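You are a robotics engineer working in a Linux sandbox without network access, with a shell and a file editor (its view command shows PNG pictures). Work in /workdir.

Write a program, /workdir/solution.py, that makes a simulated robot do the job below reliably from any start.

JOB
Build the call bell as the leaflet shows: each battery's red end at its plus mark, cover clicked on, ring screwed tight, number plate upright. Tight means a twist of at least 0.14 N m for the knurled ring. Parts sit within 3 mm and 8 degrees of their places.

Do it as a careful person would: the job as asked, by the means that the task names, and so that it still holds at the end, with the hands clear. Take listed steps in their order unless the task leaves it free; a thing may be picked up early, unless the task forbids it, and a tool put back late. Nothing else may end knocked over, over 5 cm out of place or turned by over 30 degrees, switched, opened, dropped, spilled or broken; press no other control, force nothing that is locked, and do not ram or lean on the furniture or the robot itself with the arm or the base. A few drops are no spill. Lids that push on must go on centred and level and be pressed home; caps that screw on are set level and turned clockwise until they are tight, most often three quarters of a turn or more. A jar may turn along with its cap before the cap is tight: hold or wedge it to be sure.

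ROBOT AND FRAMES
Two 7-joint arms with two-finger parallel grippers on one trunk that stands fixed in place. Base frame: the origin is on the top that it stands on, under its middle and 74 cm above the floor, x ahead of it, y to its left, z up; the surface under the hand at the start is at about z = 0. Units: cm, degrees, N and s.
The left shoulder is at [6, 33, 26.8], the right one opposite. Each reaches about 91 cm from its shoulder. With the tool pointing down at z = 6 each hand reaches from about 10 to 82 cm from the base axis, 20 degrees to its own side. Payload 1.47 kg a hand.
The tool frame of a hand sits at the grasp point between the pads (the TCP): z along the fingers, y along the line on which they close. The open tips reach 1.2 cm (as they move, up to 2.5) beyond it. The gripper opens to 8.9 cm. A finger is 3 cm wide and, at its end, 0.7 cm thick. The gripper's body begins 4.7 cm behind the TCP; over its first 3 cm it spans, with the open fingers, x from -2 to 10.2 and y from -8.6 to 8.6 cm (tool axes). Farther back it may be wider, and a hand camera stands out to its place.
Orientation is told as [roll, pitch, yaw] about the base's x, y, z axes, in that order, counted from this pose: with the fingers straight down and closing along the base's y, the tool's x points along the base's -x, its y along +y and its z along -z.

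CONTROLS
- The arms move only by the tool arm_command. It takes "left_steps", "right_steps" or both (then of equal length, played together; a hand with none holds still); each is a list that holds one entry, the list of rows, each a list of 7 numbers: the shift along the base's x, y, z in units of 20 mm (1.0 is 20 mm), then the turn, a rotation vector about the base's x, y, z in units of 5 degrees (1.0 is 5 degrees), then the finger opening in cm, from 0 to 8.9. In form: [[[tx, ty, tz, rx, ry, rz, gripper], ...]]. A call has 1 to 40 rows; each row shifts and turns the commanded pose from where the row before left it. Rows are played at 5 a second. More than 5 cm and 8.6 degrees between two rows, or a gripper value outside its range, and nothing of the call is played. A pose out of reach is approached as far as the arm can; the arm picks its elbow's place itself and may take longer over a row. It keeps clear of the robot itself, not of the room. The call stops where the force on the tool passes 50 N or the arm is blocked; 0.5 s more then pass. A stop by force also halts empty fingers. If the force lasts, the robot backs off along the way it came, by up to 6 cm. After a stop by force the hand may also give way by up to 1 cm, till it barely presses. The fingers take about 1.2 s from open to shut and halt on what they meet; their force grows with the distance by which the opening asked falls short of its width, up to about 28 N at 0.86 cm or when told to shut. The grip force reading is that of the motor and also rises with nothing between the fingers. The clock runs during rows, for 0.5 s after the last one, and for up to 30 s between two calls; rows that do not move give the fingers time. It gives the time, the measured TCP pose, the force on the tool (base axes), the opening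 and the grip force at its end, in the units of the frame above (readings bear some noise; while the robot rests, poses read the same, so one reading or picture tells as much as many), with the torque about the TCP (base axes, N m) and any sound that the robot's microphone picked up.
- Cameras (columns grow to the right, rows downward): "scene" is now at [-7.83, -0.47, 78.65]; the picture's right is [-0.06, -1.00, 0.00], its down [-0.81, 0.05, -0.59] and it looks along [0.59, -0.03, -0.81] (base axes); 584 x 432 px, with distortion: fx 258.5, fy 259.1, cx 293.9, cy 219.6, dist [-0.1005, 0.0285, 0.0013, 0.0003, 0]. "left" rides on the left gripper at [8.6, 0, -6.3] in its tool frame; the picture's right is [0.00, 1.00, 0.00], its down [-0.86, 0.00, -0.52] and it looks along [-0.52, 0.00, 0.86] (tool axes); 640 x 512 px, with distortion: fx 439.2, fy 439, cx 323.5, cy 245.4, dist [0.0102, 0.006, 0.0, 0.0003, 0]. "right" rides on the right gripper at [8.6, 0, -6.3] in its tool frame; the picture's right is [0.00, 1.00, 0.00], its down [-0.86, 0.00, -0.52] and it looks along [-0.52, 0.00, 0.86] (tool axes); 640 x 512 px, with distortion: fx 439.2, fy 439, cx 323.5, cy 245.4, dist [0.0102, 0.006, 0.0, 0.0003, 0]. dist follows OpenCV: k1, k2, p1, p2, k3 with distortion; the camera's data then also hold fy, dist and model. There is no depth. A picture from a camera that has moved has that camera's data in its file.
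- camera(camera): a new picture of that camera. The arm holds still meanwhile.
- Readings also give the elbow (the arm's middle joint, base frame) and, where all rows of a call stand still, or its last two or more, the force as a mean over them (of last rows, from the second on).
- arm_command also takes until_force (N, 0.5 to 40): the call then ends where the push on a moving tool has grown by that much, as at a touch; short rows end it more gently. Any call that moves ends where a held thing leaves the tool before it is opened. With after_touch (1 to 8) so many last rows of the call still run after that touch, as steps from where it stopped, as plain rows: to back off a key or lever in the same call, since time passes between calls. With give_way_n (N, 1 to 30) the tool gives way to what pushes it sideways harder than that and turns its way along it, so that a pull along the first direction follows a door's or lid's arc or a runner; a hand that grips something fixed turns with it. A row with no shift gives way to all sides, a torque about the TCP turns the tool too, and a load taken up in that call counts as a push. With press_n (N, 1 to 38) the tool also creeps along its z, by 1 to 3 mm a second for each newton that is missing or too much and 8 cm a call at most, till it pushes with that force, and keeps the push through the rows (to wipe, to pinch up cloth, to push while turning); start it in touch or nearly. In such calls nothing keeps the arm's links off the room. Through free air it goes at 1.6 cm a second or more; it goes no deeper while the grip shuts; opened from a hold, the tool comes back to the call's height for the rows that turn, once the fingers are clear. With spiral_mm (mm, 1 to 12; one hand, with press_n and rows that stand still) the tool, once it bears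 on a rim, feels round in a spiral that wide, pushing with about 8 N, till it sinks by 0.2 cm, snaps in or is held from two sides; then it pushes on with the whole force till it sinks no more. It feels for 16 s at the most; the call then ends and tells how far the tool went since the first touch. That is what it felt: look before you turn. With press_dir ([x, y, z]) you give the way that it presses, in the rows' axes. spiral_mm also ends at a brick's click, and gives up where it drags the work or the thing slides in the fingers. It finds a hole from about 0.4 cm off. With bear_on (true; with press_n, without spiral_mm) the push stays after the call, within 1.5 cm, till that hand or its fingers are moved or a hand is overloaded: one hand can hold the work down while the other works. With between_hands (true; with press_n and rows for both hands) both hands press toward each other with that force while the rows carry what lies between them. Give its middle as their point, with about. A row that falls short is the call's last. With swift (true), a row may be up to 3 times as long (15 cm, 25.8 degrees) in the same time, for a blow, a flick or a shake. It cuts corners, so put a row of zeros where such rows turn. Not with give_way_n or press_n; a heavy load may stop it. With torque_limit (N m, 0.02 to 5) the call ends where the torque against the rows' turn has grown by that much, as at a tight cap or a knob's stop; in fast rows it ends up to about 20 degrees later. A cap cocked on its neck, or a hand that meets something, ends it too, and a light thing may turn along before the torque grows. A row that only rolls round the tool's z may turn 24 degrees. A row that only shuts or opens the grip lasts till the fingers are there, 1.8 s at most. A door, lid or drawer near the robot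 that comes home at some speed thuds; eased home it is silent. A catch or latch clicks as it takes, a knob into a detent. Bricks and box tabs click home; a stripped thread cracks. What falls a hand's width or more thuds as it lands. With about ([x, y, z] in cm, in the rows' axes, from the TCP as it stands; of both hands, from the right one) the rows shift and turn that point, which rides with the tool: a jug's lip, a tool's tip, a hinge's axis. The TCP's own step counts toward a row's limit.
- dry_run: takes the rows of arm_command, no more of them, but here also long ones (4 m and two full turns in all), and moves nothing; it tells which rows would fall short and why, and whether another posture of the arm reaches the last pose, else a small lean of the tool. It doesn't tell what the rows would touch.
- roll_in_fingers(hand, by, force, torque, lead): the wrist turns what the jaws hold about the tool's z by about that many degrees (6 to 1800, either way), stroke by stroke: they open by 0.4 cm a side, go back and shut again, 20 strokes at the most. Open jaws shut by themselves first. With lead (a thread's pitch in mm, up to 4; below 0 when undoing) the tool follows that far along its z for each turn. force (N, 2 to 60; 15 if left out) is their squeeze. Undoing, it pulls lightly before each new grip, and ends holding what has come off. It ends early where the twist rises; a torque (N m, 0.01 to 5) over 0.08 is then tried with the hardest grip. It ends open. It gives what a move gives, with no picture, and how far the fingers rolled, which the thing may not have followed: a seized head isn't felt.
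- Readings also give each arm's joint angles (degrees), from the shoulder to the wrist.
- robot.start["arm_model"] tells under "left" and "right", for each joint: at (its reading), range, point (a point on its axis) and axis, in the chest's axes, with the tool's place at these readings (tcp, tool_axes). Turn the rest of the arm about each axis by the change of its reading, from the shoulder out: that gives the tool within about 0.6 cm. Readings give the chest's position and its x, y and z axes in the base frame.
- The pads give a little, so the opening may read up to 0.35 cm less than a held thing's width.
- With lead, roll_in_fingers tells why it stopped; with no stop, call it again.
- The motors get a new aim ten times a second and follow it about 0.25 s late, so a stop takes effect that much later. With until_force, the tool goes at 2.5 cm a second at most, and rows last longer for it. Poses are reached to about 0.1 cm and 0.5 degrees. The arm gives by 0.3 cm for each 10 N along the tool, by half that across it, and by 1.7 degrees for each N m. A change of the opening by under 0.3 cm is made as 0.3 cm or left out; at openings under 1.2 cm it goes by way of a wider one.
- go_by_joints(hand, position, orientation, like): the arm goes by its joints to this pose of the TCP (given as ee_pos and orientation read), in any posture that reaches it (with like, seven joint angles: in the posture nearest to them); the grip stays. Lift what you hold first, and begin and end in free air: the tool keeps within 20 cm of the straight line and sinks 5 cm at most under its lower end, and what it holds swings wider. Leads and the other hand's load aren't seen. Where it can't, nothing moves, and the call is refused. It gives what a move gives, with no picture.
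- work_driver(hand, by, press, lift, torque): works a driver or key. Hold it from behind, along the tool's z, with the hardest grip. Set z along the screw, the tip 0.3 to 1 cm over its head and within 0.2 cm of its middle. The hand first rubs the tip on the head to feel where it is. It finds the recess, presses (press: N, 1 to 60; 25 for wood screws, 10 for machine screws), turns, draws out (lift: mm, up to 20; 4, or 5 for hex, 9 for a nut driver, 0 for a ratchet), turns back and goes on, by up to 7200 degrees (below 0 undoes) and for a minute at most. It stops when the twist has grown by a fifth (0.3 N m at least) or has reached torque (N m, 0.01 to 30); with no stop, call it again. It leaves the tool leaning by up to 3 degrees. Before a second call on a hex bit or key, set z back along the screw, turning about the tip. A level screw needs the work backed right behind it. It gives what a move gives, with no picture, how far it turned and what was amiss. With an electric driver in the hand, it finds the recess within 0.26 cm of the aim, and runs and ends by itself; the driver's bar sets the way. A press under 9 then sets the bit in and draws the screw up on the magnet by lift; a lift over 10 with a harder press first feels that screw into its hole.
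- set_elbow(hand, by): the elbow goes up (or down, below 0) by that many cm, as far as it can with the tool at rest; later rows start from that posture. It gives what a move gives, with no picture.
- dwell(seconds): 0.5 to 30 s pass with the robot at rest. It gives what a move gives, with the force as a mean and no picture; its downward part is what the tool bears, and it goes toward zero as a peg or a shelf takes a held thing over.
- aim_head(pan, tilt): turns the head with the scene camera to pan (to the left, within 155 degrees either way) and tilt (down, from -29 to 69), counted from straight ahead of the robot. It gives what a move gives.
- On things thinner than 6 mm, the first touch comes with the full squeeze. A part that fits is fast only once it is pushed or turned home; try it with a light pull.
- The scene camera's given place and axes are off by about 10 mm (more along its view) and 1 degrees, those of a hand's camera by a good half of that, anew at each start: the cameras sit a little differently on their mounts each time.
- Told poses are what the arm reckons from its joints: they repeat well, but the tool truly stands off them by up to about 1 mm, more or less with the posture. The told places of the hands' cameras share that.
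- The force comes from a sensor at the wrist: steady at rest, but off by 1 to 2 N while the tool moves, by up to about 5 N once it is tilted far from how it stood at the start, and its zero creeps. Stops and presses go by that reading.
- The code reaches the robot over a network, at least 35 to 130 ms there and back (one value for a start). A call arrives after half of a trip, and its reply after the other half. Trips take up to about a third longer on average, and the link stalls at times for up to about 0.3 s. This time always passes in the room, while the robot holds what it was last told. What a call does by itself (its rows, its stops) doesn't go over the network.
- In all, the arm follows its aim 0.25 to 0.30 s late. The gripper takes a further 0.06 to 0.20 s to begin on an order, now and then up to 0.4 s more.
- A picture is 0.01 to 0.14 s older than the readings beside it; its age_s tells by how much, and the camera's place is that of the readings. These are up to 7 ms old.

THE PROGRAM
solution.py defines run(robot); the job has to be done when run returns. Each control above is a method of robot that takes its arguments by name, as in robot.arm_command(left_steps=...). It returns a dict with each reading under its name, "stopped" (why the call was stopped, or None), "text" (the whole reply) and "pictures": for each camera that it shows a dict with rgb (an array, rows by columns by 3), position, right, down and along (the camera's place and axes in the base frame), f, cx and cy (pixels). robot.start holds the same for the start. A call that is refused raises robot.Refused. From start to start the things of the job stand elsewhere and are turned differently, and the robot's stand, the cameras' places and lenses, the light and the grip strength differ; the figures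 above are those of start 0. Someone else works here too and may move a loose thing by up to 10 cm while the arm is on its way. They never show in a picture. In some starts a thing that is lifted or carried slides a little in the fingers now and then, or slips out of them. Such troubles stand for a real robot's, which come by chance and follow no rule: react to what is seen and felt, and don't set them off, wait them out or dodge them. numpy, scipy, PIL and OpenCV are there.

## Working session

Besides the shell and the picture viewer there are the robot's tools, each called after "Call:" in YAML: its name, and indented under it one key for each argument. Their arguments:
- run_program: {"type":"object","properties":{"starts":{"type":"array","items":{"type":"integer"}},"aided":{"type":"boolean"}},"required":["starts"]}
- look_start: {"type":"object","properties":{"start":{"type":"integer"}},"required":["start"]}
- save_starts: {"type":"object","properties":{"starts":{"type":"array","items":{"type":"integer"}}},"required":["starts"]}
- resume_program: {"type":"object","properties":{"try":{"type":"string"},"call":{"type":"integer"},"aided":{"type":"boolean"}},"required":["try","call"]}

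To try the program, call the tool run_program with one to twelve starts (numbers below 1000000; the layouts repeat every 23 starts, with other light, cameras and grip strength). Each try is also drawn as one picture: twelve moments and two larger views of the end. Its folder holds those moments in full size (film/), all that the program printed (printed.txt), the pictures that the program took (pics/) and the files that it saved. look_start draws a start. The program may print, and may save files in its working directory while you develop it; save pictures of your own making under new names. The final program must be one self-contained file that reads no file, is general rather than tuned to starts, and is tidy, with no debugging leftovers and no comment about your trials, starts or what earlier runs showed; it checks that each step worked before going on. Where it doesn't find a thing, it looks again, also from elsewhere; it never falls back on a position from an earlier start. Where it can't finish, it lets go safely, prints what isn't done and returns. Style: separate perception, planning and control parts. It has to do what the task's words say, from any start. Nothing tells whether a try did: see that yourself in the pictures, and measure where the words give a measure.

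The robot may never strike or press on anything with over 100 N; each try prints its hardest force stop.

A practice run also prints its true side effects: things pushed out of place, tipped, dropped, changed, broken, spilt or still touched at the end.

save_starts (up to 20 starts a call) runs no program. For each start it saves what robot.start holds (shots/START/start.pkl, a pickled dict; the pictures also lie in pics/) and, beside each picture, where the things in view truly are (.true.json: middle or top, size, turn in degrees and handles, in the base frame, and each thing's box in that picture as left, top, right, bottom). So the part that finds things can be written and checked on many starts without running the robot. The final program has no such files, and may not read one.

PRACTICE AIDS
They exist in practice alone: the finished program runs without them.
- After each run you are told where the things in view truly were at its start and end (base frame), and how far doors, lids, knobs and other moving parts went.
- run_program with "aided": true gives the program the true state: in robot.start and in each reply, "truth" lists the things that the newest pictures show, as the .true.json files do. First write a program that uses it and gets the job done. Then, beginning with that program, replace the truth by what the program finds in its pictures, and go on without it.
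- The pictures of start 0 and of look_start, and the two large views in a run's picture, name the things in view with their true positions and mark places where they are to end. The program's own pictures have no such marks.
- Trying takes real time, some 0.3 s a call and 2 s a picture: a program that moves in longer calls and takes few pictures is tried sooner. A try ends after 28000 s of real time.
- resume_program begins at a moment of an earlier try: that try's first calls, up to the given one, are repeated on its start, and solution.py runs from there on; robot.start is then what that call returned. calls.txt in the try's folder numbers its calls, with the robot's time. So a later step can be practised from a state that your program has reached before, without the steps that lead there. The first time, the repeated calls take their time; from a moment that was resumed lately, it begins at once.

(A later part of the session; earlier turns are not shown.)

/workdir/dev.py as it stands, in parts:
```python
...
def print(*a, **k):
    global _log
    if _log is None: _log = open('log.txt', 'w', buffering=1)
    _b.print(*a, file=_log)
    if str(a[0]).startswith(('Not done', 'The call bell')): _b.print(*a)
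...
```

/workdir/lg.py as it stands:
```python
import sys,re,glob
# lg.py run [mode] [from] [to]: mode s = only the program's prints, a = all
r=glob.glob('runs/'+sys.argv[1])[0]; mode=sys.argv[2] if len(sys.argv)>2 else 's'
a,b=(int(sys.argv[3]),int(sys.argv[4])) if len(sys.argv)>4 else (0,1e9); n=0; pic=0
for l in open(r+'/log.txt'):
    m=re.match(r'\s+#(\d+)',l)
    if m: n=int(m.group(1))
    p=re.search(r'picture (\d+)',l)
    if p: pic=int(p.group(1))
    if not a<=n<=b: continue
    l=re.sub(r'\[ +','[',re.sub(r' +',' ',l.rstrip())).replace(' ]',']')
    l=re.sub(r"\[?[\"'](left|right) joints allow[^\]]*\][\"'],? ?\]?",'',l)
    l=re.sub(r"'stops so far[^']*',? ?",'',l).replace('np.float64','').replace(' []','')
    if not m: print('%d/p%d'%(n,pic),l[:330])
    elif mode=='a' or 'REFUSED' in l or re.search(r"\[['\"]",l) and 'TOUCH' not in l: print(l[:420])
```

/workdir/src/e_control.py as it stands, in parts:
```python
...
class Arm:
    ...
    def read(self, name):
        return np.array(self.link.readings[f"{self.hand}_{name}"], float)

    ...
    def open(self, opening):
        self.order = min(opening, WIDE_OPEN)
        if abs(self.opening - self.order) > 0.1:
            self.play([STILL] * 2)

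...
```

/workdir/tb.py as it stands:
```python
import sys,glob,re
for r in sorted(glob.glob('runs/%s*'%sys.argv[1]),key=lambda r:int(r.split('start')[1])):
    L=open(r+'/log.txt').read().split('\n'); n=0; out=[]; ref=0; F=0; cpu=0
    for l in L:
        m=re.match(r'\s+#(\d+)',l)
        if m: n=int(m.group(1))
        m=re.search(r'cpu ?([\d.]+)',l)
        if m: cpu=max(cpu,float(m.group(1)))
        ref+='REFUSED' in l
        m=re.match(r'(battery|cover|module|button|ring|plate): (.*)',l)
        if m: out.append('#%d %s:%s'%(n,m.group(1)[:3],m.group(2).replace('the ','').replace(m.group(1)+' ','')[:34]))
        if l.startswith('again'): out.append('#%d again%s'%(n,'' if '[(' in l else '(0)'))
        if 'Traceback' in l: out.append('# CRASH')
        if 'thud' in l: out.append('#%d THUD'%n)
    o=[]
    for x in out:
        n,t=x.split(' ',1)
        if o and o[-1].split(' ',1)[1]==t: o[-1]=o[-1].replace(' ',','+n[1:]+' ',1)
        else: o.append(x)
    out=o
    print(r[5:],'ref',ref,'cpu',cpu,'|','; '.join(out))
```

Call:
run_program:
  starts: [119,122,123,124,125,126,127,128,129,130,131,132]

```text
start 119: the program ran to its end; ended at 639 s after 358 calls; force stops 0; side effects: none; picture: runs/030_start119/film.png
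truly, at the start (base frame, cm): call bell foot middle [39.1, 14.2, 1.4], turned -172.0 degrees; bell battery middle [19.9, 25.5, 0.7], turned -109.0 degrees; bell battery middle [6.8, 3.1, 0.7], turned 59.0 degrees; radio module middle [61.4, 18.5, 2.1], turned 65.0 degrees; bell button middle [67.4, 15.7, 1.5], turned -2.0 degrees; table number plate middle [57.4, 3.9, 4.0], turned 176.0 degrees; battery cover middle [26.0, -0.4, 1.8], turned 96.0 degrees; knurled ring middle [52.7, 11.6, 2.1], turned -91.0 degrees; call bell leaflet middle [39.5, -17.4, 13.3], turned 173.0 degrees; bell parts board middle [58.0, 11.4, 1.0], turned 176.0 degrees; battery board middle [19.4, 8.8, 0.9], turned 180.0 degrees; red uniform t-shirt middle [84.9, -2.5, 4.0], its own corners (two of the hem, then the upper outer ends) [[85.0, 9.4, 0.6], [86.0, -3.4, 0.2], [73.5, 7.3, 0.9], [91.3, 6.1, 0.1]], the middle of its top edge [82.2, -14.0, 0.5], 13% lying open
truly, at the end (base frame, cm): call bell foot middle [39.0, 14.3, 1.4], turned -171.0 degrees; bell button middle [42.4, 16.0, 3.8], turned -25.0 degrees; table number plate middle [39.6, 10.4, 4.4], turned -170.0 degrees; battery cover middle [35.1, 14.8, 2.5], turned -171.0 degrees; knurled ring middle [42.4, 16.0, 2.6], turned -76.0 degrees
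The call bell is built.

start 122: the program ran to its end; ended at 523 s after 325 calls; force stops 0; side effects: none; picture: runs/030_start122/film.png
truly, at the start (base frame, cm): call bell foot middle [49.9, 9.8, 1.4], turned -90.0 degrees; bell battery middle [35.8, 16.5, 1.7], turned -79.0 degrees; bell battery middle [19.1, 26.2, 0.7], turned 132.0 degrees; radio module middle [60.2, 4.6, 1.7], turned 141.0 degrees; bell button middle [79.1, 14.2, 1.4], turned 79.0 degrees; table number plate middle [69.7, 5.9, 4.0], turned -179.0 degrees; battery cover middle [24.8, 4.9, 2.1], turned 25.0 degrees; knurled ring middle [62.2, 13.3, 2.1], turned -104.0 degrees; call bell leaflet middle [47.6, -11.2, 13.3], turned -176.0 degrees; battery board middle [30.5, 10.8, 0.9], turned -180.0 degrees; bell parts board middle [69.5, 13.4, 1.0], turned -179.0 degrees
truly, at the end (base frame, cm): call bell foot middle [49.8, 9.9, 1.4], turned -89.0 degrees; bell button middle [48.6, 13.6, 3.8], turned 61.0 degrees; table number plate middle [53.7, 10.0, 4.4], turned -89.0 degrees; battery cover middle [48.6, 6.2, 2.5], turned 91.0 degrees; knurled ring middle [48.6, 13.6, 2.6], turned -98.0 degrees
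The call bell is built.

start 123: the program ran to its end; ended at 514 s after 320 calls; force stops 1, the hardest at 50 N; side effects: none; picture: runs/030_start123/film.png
truly, at the start (base frame, cm): call bell foot middle [50.7, 6.5, 1.4], turned 30.0 degrees; bell battery middle [37.2, 22.9, 0.7], turned -86.0 degrees; bell battery middle [25.8, 15.9, 1.7], turned -118.0 degrees; radio module middle [71.3, 18.7, 2.1], turned 91.0 degrees; bell button middle [78.2, 14.1, 1.8], turned -66.0 degrees; table number plate middle [71.0, 2.4, 4.0], turned 177.0 degrees; battery cover middle [33.4, 3.9, 2.1], turned -76.0 degrees; knurled ring middle [71.3, 8.9, 2.1], turned 177.0 degrees; call bell leaflet middle [51.3, -13.7, 13.3], turned 179.0 degrees; battery board middle [31.7, 11.1, 0.9], turned 179.0 degrees
truly, at the end (base frame, cm): call bell foot middle [50.7, 6.4, 1.4], turned 30.0 degrees; bell button middle [48.1, 3.5, 3.8], turned -112.0 degrees; table number plate middle [48.7, 9.7, 4.4], turned 30.0 degrees; battery cover middle [54.5, 7.2, 2.5], turned 30.0 degrees; knurled ring middle [48.1, 3.5, 2.6], turned -176.0 degrees
The call bell is built.

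start 124: the program ran to its end; ended at 518 s after 301 calls; force stops 0; side effects: none; picture: runs/030_start124/film.png
truly, at the start (base frame, cm): call bell foot middle [46.3, 12.6, 1.4], turned -173.0 degrees; bell battery middle [28.2, 14.1, 1.7], turned 100.0 degrees; bell battery middle [20.0, 15.0, 1.7], turned -87.0 degrees; radio module middle [57.3, 25.9, 2.1], turned -54.0 degrees; bell button middle [63.5, 15.4, 1.8], turned -31.0 degrees; table number plate middle [66.3, 10.0, 4.0], turned -177.0 degrees; battery cover middle [25.1, 3.8, 2.1], turned -117.0 degrees; knurled ring middle [75.0, 14.6, 2.0], turned 90.0 degrees; call bell leaflet middle [45.6, -10.8, 13.3], turned -171.0 degrees; battery board middle [23.5, 12.9, 0.9], turned 180.0 degrees
truly, at the end (base frame, cm): call bell foot middle [46.4, 12.6, 1.4], turned -173.0 degrees; bell button middle [49.9, 14.2, 3.8], turned -18.0 degrees; table number plate middle [46.9, 8.7, 4.4], turned -173.0 degrees; battery cover middle [42.6, 13.3, 2.5], turned -173.0 degrees; knurled ring middle [49.9, 14.2, 2.6], turned 100.0 degrees
The call bell is built.

start 125: the program ran to its end; ended at 693 s after 415 calls; force stops 0; side effects: none; picture: runs/030_start125/film.png
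truly, at the start (base frame, cm): call bell foot middle [45.7, 8.2, 1.4], turned 85.0 degrees; bell battery middle [25.5, 19.6, 1.7], turned 160.0 degrees; bell battery middle [16.0, 18.6, 1.5], turned -174.0 degrees; radio module middle [64.2, 19.7, 2.1], turned -66.0 degrees; bell button middle [71.2, 17.7, 1.8], turned 20.0 degrees; table number plate middle [62.6, 5.6, 4.0], turned 178.0 degrees; battery cover middle [16.4, 4.7, 2.1], turned 132.0 degrees; knurled ring middle [62.9, 12.1, 2.1], turned 178.0 degrees; call bell leaflet middle [35.3, -14.7, 13.3], turned -173.0 degrees; bell parts board middle [63.0, 13.1, 1.0], turned 178.0 degrees; battery board middle [21.6, 9.5, 0.9], turned -165.0 degrees
truly, at the end (base frame, cm): call bell foot middle [45.1, 8.3, 1.4], turned 84.0 degrees; bell button middle [45.9, 4.5, 3.8], turned -49.0 degrees; table number plate middle [41.3, 8.7, 4.4], turned 84.0 degrees; battery cover middle [46.7, 11.9, 2.5], turned 84.0 degrees; knurled ring middle [45.9, 4.5, 2.6], turned 136.0 degrees
The call bell is built.

start 126: the program ran to its end; ended at 565 s after 344 calls; force stops 0; side effects: none; picture: runs/030_start126/film.png
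truly, at the start (base frame, cm): call bell foot middle [48.4, 12.6, 1.4], turned -61.0 degrees; bell battery middle [30.1, 22.7, 0.7], turned -101.0 degrees; bell battery middle [22.0, 14.1, 1.7], turned -50.0 degrees; radio module middle [61.6, 10.8, 2.1], turned 12.0 degrees; bell button middle [71.8, 20.1, 1.5], turned -30.0 degrees; table number plate middle [67.9, 2.4, 4.0], turned 179.0 degrees; battery cover middle [28.2, 1.1, 2.1], turned 83.0 degrees; knurled ring middle [68.1, 8.9, 2.1], turned 179.0 degrees; call bell leaflet middle [54.7, -15.8, 13.3], turned -176.0 degrees; battery board middle [28.6, 10.4, 0.9], turned -178.0 degrees
truly, at the end (base frame, cm): call bell foot middle [47.3, 12.8, 1.4], turned -61.0 degrees; bell button middle [44.5, 15.4, 3.8], turned -17.0 degrees; table number plate middle [50.8, 14.7, 4.4], turned -61.0 degrees; battery cover middle [48.1, 8.9, 2.5], turned 119.0 degrees; knurled ring middle [44.5, 15.4, 2.6], turned -115.0 degrees
The call bell is built.

start 127: the program ran to its end; ended at 584 s after 366 calls; force stops 0; side effects: none; picture: runs/030_start127/film.png
truly, at the start (base frame, cm): call bell foot middle [52.3, 11.1, 1.4], turned 110.0 degrees; bell battery middle [33.0, 15.1, 1.7], turned -145.0 degrees; bell battery middle [26.3, 18.7, 1.7], turned -151.0 degrees; radio module middle [65.7, 12.8, 2.1], turned 19.0 degrees; bell button middle [79.3, -1.2, 1.6], turned 33.0 degrees; table number plate middle [69.9, -4.1, 4.0], turned 174.0 degrees; battery cover middle [35.6, 4.1, 2.1], turned 177.0 degrees; knurled ring middle [64.0, 1.4, 2.1], turned -88.0 degrees; call bell leaflet middle [39.8, -17.4, 13.3], turned 168.0 degrees; battery board middle [30.4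, 9.7, 0.9], turned 162.0 degrees; bell parts board middle [70.7, 3.4, 1.0], turned 174.0 degrees
truly, at the end (base frame, cm): call bell foot middle [52.2, 11.0, 1.4], turned 111.0 degrees; bell button middle [54.6, 8.0, 3.8], turned 119.0 degrees; table number plate middle [48.6, 9.6, 4.4], turned 110.0 degrees; battery cover middle [52.0, 14.9, 2.5], turned 111.0 degrees; knurled ring middle [54.7, 8.0, 2.6], turned -83.0 degrees
The call bell is built.

start 128: the program ran to its end; ended at 594 s after 365 calls; force stops 0; side effects: none; picture: runs/030_start128/film.png
truly, at the start (base frame, cm): call bell foot middle [50.5, 9.9, 1.4], turned -74.0 degrees; bell battery middle [38.9, 18.9, 1.7], turned 147.0 degrees; bell battery middle [28.7, 13.3, 1.7], turned -125.0 degrees; radio module middle [62.9, 18.9, 1.9], turned -96.0 degrees; bell button middle [62.8, -1.4, 1.6], turned 77.0 degrees; table number plate middle [70.9, 2.7, 4.0], turned -167.0 degrees; battery cover middle [29.8, 3.8, 2.1], turned 37.0 degrees; knurled ring middle [74.9, 11.8, 2.1], turned -58.0 degrees; call bell leaflet middle [54.4, -16.7, 13.3], turned 175.0 degrees; battery board middle [32.0, 11.0, 0.9], turned 175.0 degrees; bell parts board middle [69.2, 10.0, 1.0], turned -167.0 degrees
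truly, at the end (base frame, cm): call bell foot middle [50.4, 9.9, 1.4], turned -75.0 degrees; bell button middle [48.3, 13.2, 3.8], turned 67.0 degrees; table number plate middle [54.2, 10.9, 4.4], turned -75.0 degrees; battery cover middle [50.2, 6.1, 2.5], turned 105.0 degrees; knurled ring middle [48.3, 13.2, 2.6], turned -36.0 degrees
The call bell is built.

start 129: the program ran to its end; ended at 646 s after 388 calls; force stops 0; side effects: none; picture: runs/030_start129/film.png
truly, at the start (base frame, cm): call bell foot middle [26.4, 24.9, 1.4], turned 65.0 degrees; bell battery middle [6.7, 20.1, 1.7], turned -137.0 degrees; bell battery middle [2.0, 13.2, 1.7], turned -4.0 degrees; bell button middle [40.9, 50.3, 1.8], turned -60.0 degrees; table number plate middle [45.8, 32.4, 4.0], turned -141.0 degrees; battery cover middle [14.6, 9.7, 2.1], turned 16.0 degrees; knurled ring middle [41.7, 37.4, 2.1], turned -141.0 degrees; call bell leaflet middle [41.9, 4.9, 13.3], turned -137.0 degrees; bell parts board middle [41.0, 38.2, 1.0], turned -141.0 degrees; red uniform t-shirt middle [68.4, 46.4, 4.0], its own corners (two of the hem, then the upper outer ends) [[61.0, 55.7, 0.6], [69.9, 46.4, 0.2], [53.4, 46.8, 0.9], [68.0, 57.1, 0.1]], the middle of its top edge [73.6, 35.8, 0.5], 13% lying open
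truly, at the end (base frame, cm): call bell foot middle [26.3, 25.0, 1.4], turned 66.0 degrees; bell button middle [25.8, 21.2, 3.8], turned 161.0 degrees; table number plate middle [22.7, 26.6, 4.4], turned 66.0 degrees; battery cover middle [28.8, 27.9, 2.5], turned 66.0 degrees; knurled ring middle [25.9, 21.2, 2.6], turned 99.0 degrees
The call bell is built.

start 130: the program ran to its end; ended at 524 s after 328 calls; force stops 0; side effects: none; picture: runs/030_start130/film.png
truly, at the start (base frame, cm): call bell foot middle [52.7, 14.3, 1.4], turned 77.0 degrees; bell battery middle [41.3, 9.5, 0.7], turned 126.0 degrees; bell battery middle [24.7, 15.7, 1.7], turned -30.0 degrees; radio module middle [79.0, 15.6, 2.1], turned -130.0 degrees; bell button middle [71.7, 13.9, 1.8], turned -81.0 degrees; table number plate middle [69.8, -0.1, 4.0], turned 177.0 degrees; battery cover middle [33.9, 2.3, 2.1], turned -15.0 degrees; knurled ring middle [64.0, 5.6, 2.1], turned -32.0 degrees; call bell leaflet middle [47.9, -16.9, 13.3], turned 172.0 degrees; bell parts board middle [70.2, 7.4, 1.0], turned 177.0 degrees; battery board middle [30.3, 8.6, 0.9], turned 169.0 degrees
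truly, at the end (base frame, cm): call bell foot middle [52.5, 14.3, 1.4], turned 77.0 degrees; bell button middle [52.8, 10.5, 3.8], turned -64.0 degrees; table number plate middle [48.7, 15.1, 4.4], turned 77.0 degrees; battery cover middle [54.4, 17.7, 2.5], turned -103.0 degrees; knurled ring middle [52.8, 10.5, 2.6], turned -10.0 degrees
The call bell is built.

start 131: the program ran to its end; ended at 612 s after 368 calls; force stops 0; side effects: none; picture: runs/030_start131/film.png
truly, at the start (base frame, cm): call bell foot middle [46.9, 10.0, 1.4], turned -24.0 degrees; bell battery middle [27.5, 19.8, 1.7], turned -76.0 degrees; bell battery middle [19.2, 20.5, 0.7], turned -75.0 degrees; radio module middle [72.5, 21.1, 2.1], turned -20.0 degrees; bell button middle [75.5, 14.2, 1.4], turned 73.0 degrees; table number plate middle [66.6, 7.5, 4.0], turned -177.0 degrees; battery cover middle [20.9, 5.4, 2.1], turned 1.0 degrees; knurled ring middle [63.8, 13.0, 2.1], turned 103.0 degrees; call bell leaflet middle [46.2, -12.4, 13.3], turned 180.0 degrees; bell parts board middle [66.1, 15.0, 1.0], turned -177.0 degrees; battery board middle [23.1, 10.7, 0.9], turned -168.0 degrees
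truly, at the end (base frame, cm): call bell foot middle [46.9, 10.0, 1.4], turned -24.0 degrees; bell button middle [43.0, 10.4, 3.8], turned 42.0 degrees; table number plate middle [48.4, 13.5, 4.4], turned -24.0 degrees; battery cover middle [49.7, 7.3, 2.5], turned 156.0 degrees; knurled ring middle [43.0, 10.4, 2.6], turned 125.0 degrees
The call bell is built.

start 132: the program ran to its end; ended at 534 s after 315 calls; force stops 0; side effects: none; picture: runs/030_start132/film.png
truly, at the start (base frame, cm): call bell foot middle [52.9, 5.7, 1.4], turned -104.0 degrees; bell battery middle [36.7, 15.4, 1.7], turned -170.0 degrees; bell battery middle [27.7, 14.3, 1.7], turned -107.0 degrees; radio module middle [68.1, 20.4, 1.8], turned 152.0 degrees; bell button middle [74.4, 7.1, 1.8], turned -93.0 degrees; table number plate middle [69.8, 2.6, 4.0], turned 180.0 degrees; battery cover middle [32.1, 3.5, 2.1], turned -116.0 degrees; knurled ring middle [67.5, 7.4, 2.1], turned -96.0 degrees; call bell leaflet middle [44.2, -16.1, 13.3], turned 173.0 degrees; battery board middle [35.1, 10.1, 0.9], turned -170.0 degrees
truly, at the end (base frame, cm): call bell foot middle [52.9, 5.7, 1.4], turned -104.0 degrees; bell button middle [52.6, 9.6, 3.8], turned -130.0 degrees; table number plate middle [56.7, 4.8, 4.4], turned -103.0 degrees; battery cover middle [50.9, 2.4, 2.5], turned -104.0 degrees; knurled ring middle [52.6, 9.6, 2.6], turned -51.0 degrees
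The call bell is built.
```

```bash
cd /workdir && cp -r src src_v6 && python tb.py 030 | cut -c1-400; grep -B3 -A3 "passed its limit" runs/030_start123/log.txt | cut -c1-260; cat > e47.py <<'E'
"""ring and cover results: python e47.py prefixes"""
import re,glob,sys
for f in sorted(sum([glob.glob('runs/%s*/log.txt'%p) for p in sys.argv[1:]],[])):
    L=open(f).read().split('\n'); s=f[5:8]+'_'+f[14:-8]; turned=0; kind=''
    for i,l in enumerate(L):
        if l.startswith('locate'): kind=l.split()[1]
        if 'torque_limit' in l: m=re.search(r'stopped in row (\d+) \(\w+ hand\): (.{14})',l); z=eval(re.search(r'\[.*?\]',l).group(0))[2]; row=m
        if l.startswith('   stroke'):
            a=l.split(); turned+=6*int(row.group(1)) if row else int(a[1])
            if row: s+=' ring %d %s %s'%(turned,a[4],row.group(2))
        if l.startswith('   pressed'): s+=' %s%s%s'%(kind[0],l.split()[1],'*' if 'snap' in l else '')
    print(s)
E
python e47.py 028 029 030
```

```text
030_start119 ref 0 cpu 10.1 | #77 bat:slipped out of fingers; #83,141 again
030_start122 ref 1 cpu 9.5 | 
030_start123 ref 0 cpu 9.7 | #213 rin:is no longer where it was
030_start124 ref 0 cpu 24.2 | 
030_start125 ref 0 cpu 9.5 | #344,357,379,388 pla:it did not go into its seat
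030_start126 ref 0 cpu 9.4 | 
030_start127 ref 0 cpu 10.8 | #35 bat:slipped out of fingers; #40 again; #316,322 pla:left hand met something on its way; #332 pla:slipped out of fingers
030_start128 ref 0 cpu 11.0 | #325,338 pla:it did not go into its seat
030_start129 ref 1 cpu 12.8 | 
030_start130 ref 0 cpu 9.4 | 
030_start131 ref 0 cpu 9.5 | #41 bat:slipped out of fingers
030_start132 ref 0 cpu 10.1 | 
   #94 t165 cpu0.0 ar l [53.37, 6.71, 7.0] [0.3, -0.1, -180.0] F [-0.2, 0.4, 0.2] Mz 0.01 w 0.0 {'until_force': 12} 
   #95 t168 cpu0.0 ar l [53.37, 6.69, 5.59] [0.1, 0.3, -179.9] F [-0.2, 0.5, 0.6] Mz 0.0 w 0.0 {'until_force': 4.5} ['stopped in row 16 (left hand): TOUCHt']
   touch 0.09
   #96 t171 cpu0.0 ar l [53.38, 6.67, 5.42] [0.0, 0.0, -179.9] F [-0.7, 1.0, 1.8] Mz -0.01 w 0.0 {'until_force': 30} ['stopped in row 10 (left hand): the force on the tool passed its limit at 50 N (the readings are from after the stop); the commanded pose is n
   pressed -0.08 
   #97 t172 cpu0.0 ar l [53.45, 6.62, 8.49] [0.0, 0.1, -179.9] F [0.0, 0.4, 0.2] Mz -0.01 w 0.0  
   #98 t174 cpu0.0 ar l [53.45, 6.62, 8.48] [0.0, 0.1, -179.9] F [0.1, 0.3, 0.2] Mz 0.0 w 4.99  
028_100 b0.04 b0.03 c0.03* ring 720 -0.20 the torque gre
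028_101 b0.02 b0.02 c0.00* ring 726 -0.20 the torque gre
028_102 b0.04 b0.05 c0.04* ring 729 -0.20 the torque gre
028_103 b0.00 b0.00 c0.02* ring 720 -0.20 the torque gre
028_104 b0.07 b0.07 c0.09* ring 720 -0.23 the torque gre
028_105 b0.05 b0.04 c0.04* ring 726 -0.21 the torque gre
028_106 b0.00 b0.00 c0.01* ring 732 -0.24 the torque gre
028_107 b0.03 b0.06 c0.05* ring 738 -0.15 the torque gre
028_108 b0.02
028_109 b0.02 b0.01 c0.01* ring 720 -0.02 the torque gre
028_110 b0.01 b0.01 c0.03* ring 720 -0.22 the torque gre
028_111 b-0.04 b-0.02 c-0.02* ring 726 -0.24 the torque gre
029_108 b0.04 b0.00 c0.03* ring 720 -0.24 the torque gre
029_112 b0.03 b0.02 c0.01* ring 738 -0.21 the torque gre
029_113 b0.00 b0.00 c0.00* ring 720 -0.22 the torque gre
029_114 b0.04 b0.03 c0.06* ring 726 -0.12 the torque gre
029_115 b0.06 b0.06 c0.05* ring 726 -0.20 the torque gre
029_116 b0.04 b0.02 c0.04* ring 726 -0.23 the torque gre
029_117 b0.06 b0.07 c0.08* ring 726 -0.25 the torque gre
029_118 b0.04 b0.05 c0.03* ring 720 -0.25 the torque gre
029_119 b0.06
029_120 b0.02 b0.00 c0.02* ring 726 -0.24 the torque gre
029_121 b0.04 b0.05 c0.04* ring 720 -0.22 the torque gre
029_122 b0.13 b0.13
030_119 b0.03 b0.01 c0.02* ring 720 -0.25 the torque gre
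030_122 b0.13 b0.13 c0.14* ring 720 -0.21 the torque gre
030_123 b-0.07 b-0.08 c-0.07* ring 720 -0.19 the torque gre
030_124 b0.04 b0.02 c0.04* ring 726 -0.22 the torque gre
030_125 b0.06 b0.05 c0.04* ring 726 -0.23 the torque gre
030_126 b0.01 b0.00 c0.00* ring 720 -0.23 the torque gre
030_127 b0.01 b-0.01 c0.02* ring 726 -0.04 the torque gre
030_128 b0.03 b0.04 c0.04* ring 720 -0.23 the torque gre
030_129 b0.02 b0.02 c0.02* ring 720 -0.17 the torque gre
030_130 b0.04 b0.02 c0.04* ring 720 -0.21 the torque gre
030_131 b0.02 b0.01 c0.01* ring 726 -0.20 the torque gre
030_132 b-0.09 b-0.10 c-0.09* ring 720 -0.22 the torque gre
```

View /workdir/runs/030_start125/film.png

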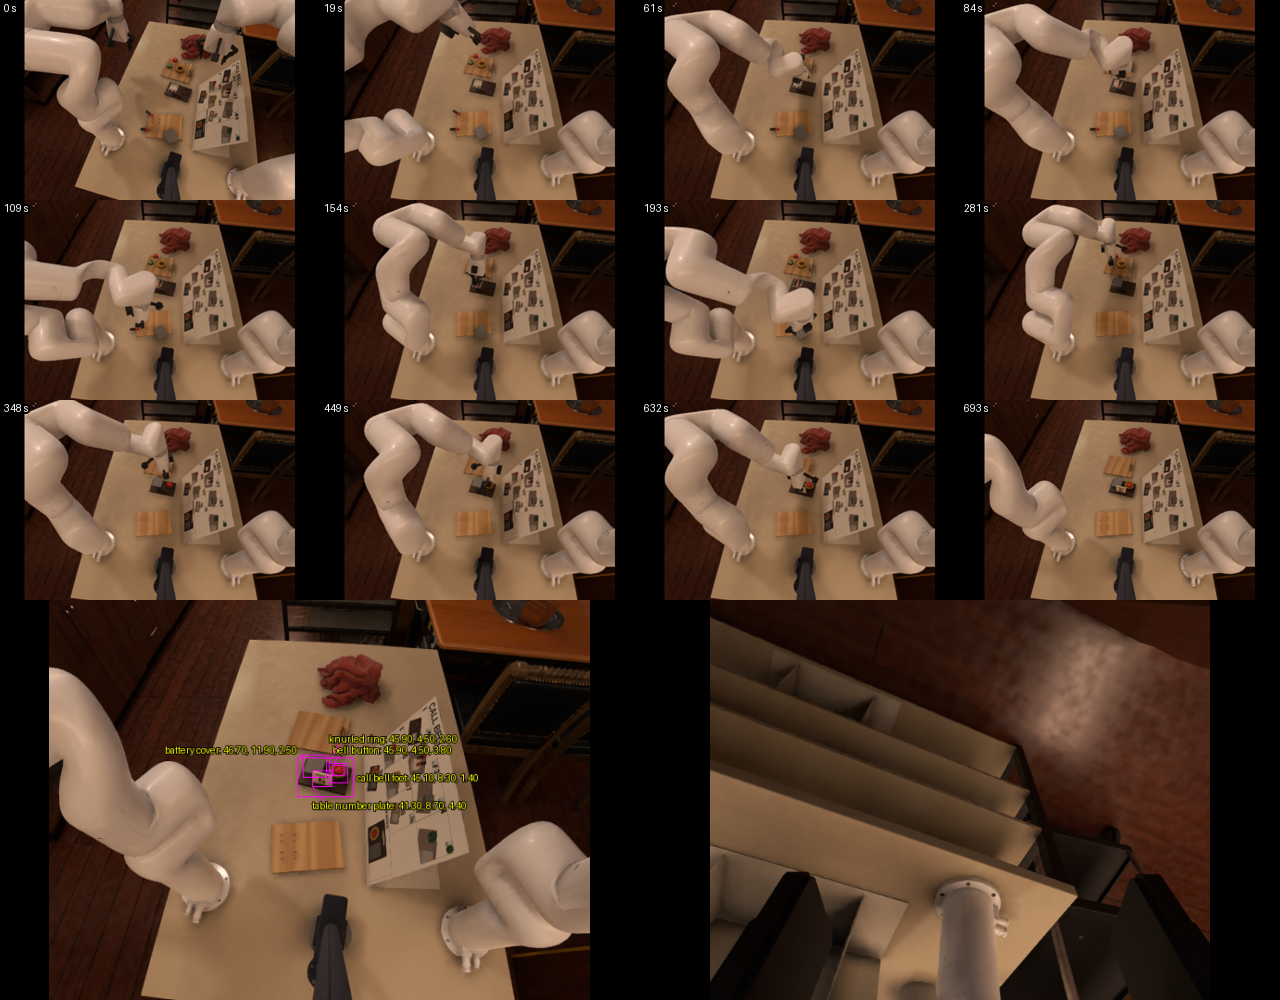

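```bash
cd /workdir && grep -h "'until_force': 30" runs/030_*/log.txt | sed -E 's/.*F \[[^,]*,[^,]*, ([^]]*)\].*stopped in row ([0-9]+).*/\2:\1/' | tr '\n' ' '; echo; g() { python lg.py $1 a $2 $3 | grep "spiral_mm\|imprint\|4.5}\|foot \[\|plate" | sed -E 's/ cpu[0-9.]+//; s/Mz [-0-9.]+ //; s/; the commanded pose.*//; s/stopped in row//; s/\{.*\}//; s/the left tool went since the first touch//; s/F \[[^]]*\]//' | cut -c1-150; }; g 030_start125 322 412; g 030_start128 305 360
```

```text
9:1.9 12:2.0 12:2.1 11:1.2 10:0.9 10:1.7 12:1.3 10:1.8 13:2.8 10:1.2 13:2.0 10:2.5 10:0.6 10:1.7 11:2.7 11:2.3 12:1.1 11:2.0 10:2.0 11:1.9 12:2.5 11:1.6 10:0.9 11:1.7 10:1.8 7:2.0 8:3.0 11:1.3 11:3.5 12:2.6 10:1.1 11:1.3 11:2.1 10:0.6 11:1.0 12:1.9 
325/p75  imprint plate 0.78 255 45
332/p76  foot [0.72 0.67] change [0.12 -0.03 0.03 -0.01 -0.01 -0.04]
336/p77  foot [0.74 0.7] change [-0. 0.05 0. 0.02 -0.03 -0.11]
 #341 t564 ar l [41.37, 8.94, 7.47] [-0.1, -0.5, 83.6]  w 0.47  [' 3 (left hand): TOUCHt']
 #342 t569 ar l [41.32, 8.76, 6.49] [0.0, 0.2, 83.6]  w 0.47  [': [-0.04, -0.16, -0.98]', ' 10 (left hand): it sank and bears again, or is held from t
344/p77 plate: it did not go into its seat
346/p78  foot [0.81 0.76] change [0.01 -0.01 0.02 -0.01 -0.01 0.04]
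350/p79  foot [0.76 0.71] change [-0.01 0.01 0.01 0.01 -0.03 -0.01]
 #354 t581 ar l [41.35, 8.64, 7.35] [0.2, -0.2, 83.3]  w 0.47  [' 4 (left hand): TOUCHt']
 #355 t598 ar l [41.35, 8.49, 6.92] [1.3, 0.7, 83.6]  w 0.53  [': [0.0, -0.13, -0.39]']
357/p79 plate: it did not go into its seat
 #361 t608 ar l [37.99, 24.08, 6.19] [0.0, -0.1, 83.5]  w 0.47 
 #362 t609 ar l [37.98, 23.99, 5.56] [0.1, -0.6, 83.4]  w 0.47  [' 7 (left hand): TOUCHt']
 #364 t612 ar l [38.04, 23.94, 4.69] [-0.1, 0.0, 84.0]  w 1.2 
366/p80  imprint plate 0.82 256 58
370/p81  foot [0.83 0.78] change [-0.08 -0.08 0.03 -0.01 -0.01 0.52]
374/p82  foot [0.83 0.78] change [0.01 0.02 0.01 0. -0.02 0.01]
 #376 t624 ar l [41.24, 8.98, 7.1] [-0.1, 0.4, 84.7]  w 0.47  [' 5 (left hand): TOUCHt']
 #377 t632 ar l [41.22, 9.14, 6.59] [-0.3, 9.2, 83.8]  w 0.47  [': [-0.08, 0.22, -0.5]', ' 10 (left hand): it sank and bears again, or is held from tw
379/p82 plate: it did not go into its seat
381/p83  foot [0.83 0.78] change [0.01 -0.01 0.03 -0.01 -0.02 0.01]
383/p84  foot [0.82 0.76] change [0.01 0. 0.01 0. -0.01 -0.03]
 #385 t640 ar l [41.3, 8.99, 7.1] [-0.1, 0.5, 84.4]  w 0.47  [' 6 (left hand): TOUCHt']
 #386 t648 ar l [41.25, 9.17, 6.55] [-0.3, 9.3, 83.4]  w 0.47  [': [-0.04, 0.23, -0.53]', ' 10 (left hand): it sank and bears again, or is held from t
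388/p84 plate: it did not go into its seat
 #391 t656 ar l [38.02, 24.21, 6.17] [0.0, 0.7, 84.4]  w 0.47 
 #392 t659 ar l [38.07, 24.18, 4.94] [0.1, 0.2, 84.9]  w 0.47  [' 11 (left hand): TOUCHt']
 #394 t661 ar l [37.99, 24.21, 4.62] [-0.5, 0.5, 84.4]  w 1.2 
396/p85  imprint plate 0.46 319 50
401/p86  foot [0.77 0.71] change [-0. 0.01 0.01 -0.01 -0.01 -0.03]
403/p87  foot [0.8 0.74] change [-0.03 -0.01 0. -0. -0.03 0.04]
 #405 t673 ar l [41.19, 8.67, 7.0] [-0.7, 1.0, 84.6]  w 0.47  [' 8 (left hand): TOUCHt']
 #406 t679 ar l [41.2, 8.8, 6.01] [-0.9, 0.4, 84.2]  w 0.47  [': [-0.02, 0.1, -0.96]', ' 10 (left hand): it sank and bears again, or is held from two 
305/p71 locate plate [70.98 2.63 4.06] yaw -166.9 tilt 0.0 [0.8 0.66]
308/p72  check plate 0.91 [-0.08 -0.01 0. -0.07 -0.04 -0.55]
312/p73  imprint plate 0.97 244 54
317/p74  foot [0.98 0.93] change [-0.08 0.02 0.03 0.01 -0. -0.35]
320/p75  foot [0.9 0.85] change [-0.02 0.03 0.03 -0.01 -0.01 0.02]
 #322 t518 ar l [54.39, 10.69, 6.78] [-0.1, 11.7, -74.6]  w 0.49  [' 10 (left hand): TOUCHt']
 #323 t536 ar l [54.29, 10.88, 6.69] [-0.5, 11.2, -76.5]  w 0.52  [': [-0.11, 0.18, -0.06]']
325/p75 plate: it did not go into its seat
327/p76  foot [0.96 0.91] change [-0.06 0.08 0.03 0.01 -0.01 -0.61]
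331/p77  foot [0.92 0.87] change [-0.02 0.02 0.05 0.01 0.01 -0.04]
 #335 t547 ar l [54.21, 10.68, 7.73] [0.1, 12.1, -75.4]  w 0.49  [' 3 (left hand): TOUCHt']
 #336 t552 ar l [54.28, 10.7, 6.73] [-0.3, 12.3, -75.8]  w 0.49  [': [0.01, -0.08, -0.83]', ' 10 (left hand): it sank and bears again, or is held from
338/p77 plate: it did not go into its seat
 #341 t559 ar l [58.04, 25.79, 6.39] [-0.1, 12.0, -75.5]  w 0.49 
 #342 t561 ar l [58.09, 25.77, 5.67] [-0.1, 11.9, -75.5]  w 0.49  [' 8 (left hand): TOUCHt']
 #344 t564 ar l [58.01, 25.89, 4.86] [-0.1, 11.9, -75.4]  w 1.19 
346/p78  imprint plate 0.95 199 39
350/p79  foot [1. 0.95] change [0.02 -0.04 0.04 -0. -0.01 0.01]
353/p80  foot [0.94 0.89] change [-0.01 0.03 0.03 -0.02 -0.02 0.]
 #356 t576 ar l [54.34, 10.75, 7.25] [-0.2, 11.6, -75.3]  w 0.49  [' 5 (left hand): TOUCHt']
 #357 t582 ar l [54.21, 10.91, 6.26] [-0.3, 12.2, -74.8]  w 0.49  [': [-0.1, 0.17, -0.99]', ' 10 (left hand): it sank and bears again, or is held from
```

```bash
cd /workdir && wc -l src/*.py && cat build.sh && grep -c "# DEV" src/*.py && cat src/e_control.py
```

```text
   243 src/a_geometry.py
   350 src/b_models.py
   157 src/c1_views.py
   191 src/c2_search.py
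   274 src/c3_scene.py
   397 src/d_planning.py
   196 src/e_control.py
   236 src/f_scout.py
   261 src/g_job.py
  2305 total
#!/bin/sh
cat src/*.py dev.py > solution.py && python -m py_compile solution.py && python -m pyflakes solution.py 2>/dev/null | head
src/a_geometry.py:0
src/b_models.py:0
src/c1_views.py:0
src/c2_search.py:0
src/c3_scene.py:5
src/d_planning.py:0
src/e_control.py:0
src/f_scout.py:6
src/g_job.py:9
# ======================================================================================
# Control
# ======================================================================================

STILL = np.zeros(6)
GIVE = 0.05  # cm by which the arm yields to each newton
DOWNWARD = [0.0, 0.0, -1.0]


class Link:
    """The line to the robot; it keeps the newest readings and what the microphone has picked up."""

    def __init__(self, robot):
        self.robot, self.readings = robot, robot.start
        self.heard = ""

    def call(self, name, **arguments):
        try:
            reply = getattr(self.robot, name)(**arguments)
        except self.robot.Refused as refusal:
            raise NoWay(f"{name} was refused: {refusal}") from None
        if "left_ee_pos" in reply:
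            self.readings = reply
        self.heard += " ".join(line for line in reply["text"].splitlines() if line.startswith("heard"))
        return reply


class Arm:
    """One arm with its gripper, and what that holds.

    It remembers postures: those it has passed, those it was refused, and those it shuns since they led to nothing.
    """

    FLIP = turn(y=180)

    def __init__(self, link, hand):
        self.link, self.hand = link, hand
        self.chain = Chain(link.robot.start, hand)
        self.rest, self.trail, self.refused, self.shunned = self.joints, [], [], []
        self.order = WIDE_OPEN
        self.load = self.grip = self.hold = None
        self.slid = False

    def read(self, name):
        return np.array(self.link.readings[f"{self.hand}_{name}"], float)

    @property
    def tool(self):
        axes = Rotation.from_euler("xyz", self.read("orientation"), degrees=True).as_matrix()
        return pose(self.read("ee_pos"), axes) @ self.FLIP

    @property
    def joints(self):
        return self.read("joint angles")

    @property
    def opening(self):
        return float(self.read("grip_width"))

    def holds(self, width):
        """Whether the fingers have halted on something of that width."""
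        return max(width - 0.65, 0.12) < self.opening < width + 0.35

    def unload(self):
        """Gives up the load, and returns it."""
        part, self.load = self.load, None
        part.imprint = None
        return part

    def track_load(self):
        """Keeps the load's pose with the tool's, and notices when it has gone."""
        if self.load is not None:
            self.load.frame = self.tool @ self.hold
            if not self.holds(self.grip.width):
                part = self.unload()
                part.frame, part.astray = standing(*part.middle[:2], 0, yaw_of(part.frame)), True
                raise Trouble(f"the {part.kind} slipped out of the fingers")

    def play(self, steps, **options):
        """Plays rows of shifts and turns; tells why they were stopped, or None."""
        rows = [[*(step[:3] / 2).tolist(), *(step[3:] / 5).tolist(), float(self.order)] for step in np.array(steps, float)]
        for first in range(0, len(rows), 40):
            stopped = self.link.call("arm_command", **{f"{self.hand}_steps": [rows[first:first + 40]]}, **options)["stopped"]
            self.track_load()
            if stopped:
                return stopped
        return None

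    def line(self, goal, speed=10.0, **options):
        """Moves the tool straight to the goal at about speed cm a second."""
        offset, spin = difference(goal, self.tool)
        count = int(np.ceil(max(np.linalg.norm(offset) * 5 / speed, np.linalg.norm(spin) / 5, 1)))
        return self.play([np.r_[offset, spin] / count] * count + [STILL], **options)

    def rise(self, height, speed=6.0):
        return self.line(shift(z=height) @ self.tool, speed)

    def settle(self, goal):
        """Moves to the goal in free air and corrects what is left."""
        for _ in range(3):
            offset, spin = difference(goal, self.tool)
            if np.linalg.norm(offset * (1, 1, 0.4)) < 0.06 and np.linalg.norm(spin) < 0.6:
                break
            if self.line(goal, 3.0, until_force=12):
                raise Trouble(f"the {self.hand} hand met something on its way")
        offset, spin = difference(goal, self.tool)
        if np.linalg.norm(offset) > 0.3 or np.linalg.norm(spin) > 3:
            raise NoWay(f"the {self.hand} arm fell short")

    def feel(self, goal, speed=0.6, force=4.5):
        """Moves slowly towards the goal till something is touched; tells how far above the goal the tool ends."""
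        self.line(goal, speed, until_force=force)
        return self.tool[2, 3] - goal[2, 3]

    def press(self, force):
        """Pushes down ever harder, up to that force."""
        self.line(shift(z=-1.5 * GIVE * force - 1.0) @ self.tool, 0.8, until_force=force)

    def wiggle_in(self, force):
        """Feels round for the way in, pushes down with that force and eases off; tells how low the tool came."""
        idle = self.read("ft_force")[2]
        self.play([STILL] * 10, press_n=force, press_dir=DOWNWARD, spiral_mm=2.5)
        height = self.tool[2, 3]
        self.play([np.r_[GIVE * np.clip(self.read("ft_force")[2] - idle - 2, 0, 50) * UP, 0, 0, 0] / 2] * 2)
        return height

    def open(self, opening):
        self.order = min(opening, WIDE_OPEN)
        if abs(self.opening - self.order) > 0.1:
            self.play([STILL] * 2)

    def go(self, joints):
        """Goes to a posture by the joints, in ever shorter legs where that is refused; notes where it cannot go."""
        tool = self.chain.forward(joints)[0][0]
        angles = Rotation.from_matrix((tool @ self.FLIP)[:3, :3]).as_euler("xyz", degrees=True)
        try:
            stopped = self.link.call("go_by_joints", hand=self.hand, position=tool[:3, 3].tolist(),
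                                     orientation=angles.tolist(), like=joints.tolist())["stopped"]
        except NoWay:
            if np.linalg.norm((joints - self.joints) * SWAY) < 36:
                self.refused.append(joints)
                raise
            self.go((self.joints + joints) / 2)
            return self.go(joints)
        self.trail.append(self.joints)
        self.track_load()
        if stopped or np.linalg.norm(self.tool[:3, 3] - tool[:3, 3]) > 1.5:
            self.refused.append(joints)
            raise NoWay(f"the {self.hand} arm did not get there")


class Mover:
    """Takes one arm at a time through free air; the other one waits at its rest."""

    def __init__(self, planner):
        self.planner, self.arms = planner, planner.arms
        self.active = self.arms[0]

    def clear_view(self):
        """Lifts both hands and takes them to rests at the sides."""
        for arm in self.arms:
            arm.rise(max(0.0, 38 - arm.tool[2, 3]), 12)
            arm.rest = arm.joints
        for arm in reversed(self.arms):
            self.follow(arm, [REST])
            arm.rest, arm.refused = arm.joints, []

    def follow(self, arm, postures):
        """Goes to the first of the postures to which there is a clear way; tells which one that was."""
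        for index, joints in enumerate(postures[:6]):
            for _ in range(4):
                stops = self.planner.route(arm, joints)
                if stops is None:
                    break
                with suppress(NoWay):
                    for stop in stops:
                        arm.go(stop)
                    return index
            arm.shunned.append(joints)
        raise NoWay(f"there is no clear way for the {arm.hand} arm")

    def park(self):
        if np.abs(self.active.joints - self.active.rest).max() > 10:
            self.follow(self.active, [self.active.rest])

    def travel(self, arm, postures):
        if arm is not self.active and len(postures):
            self.park()
            self.active = arm
        return self.follow(arm, postures)

    def by_turns(self):
        """The arms, the working one first."""
        return sorted(self.arms, key=lambda arm: arm is not self.active)
```

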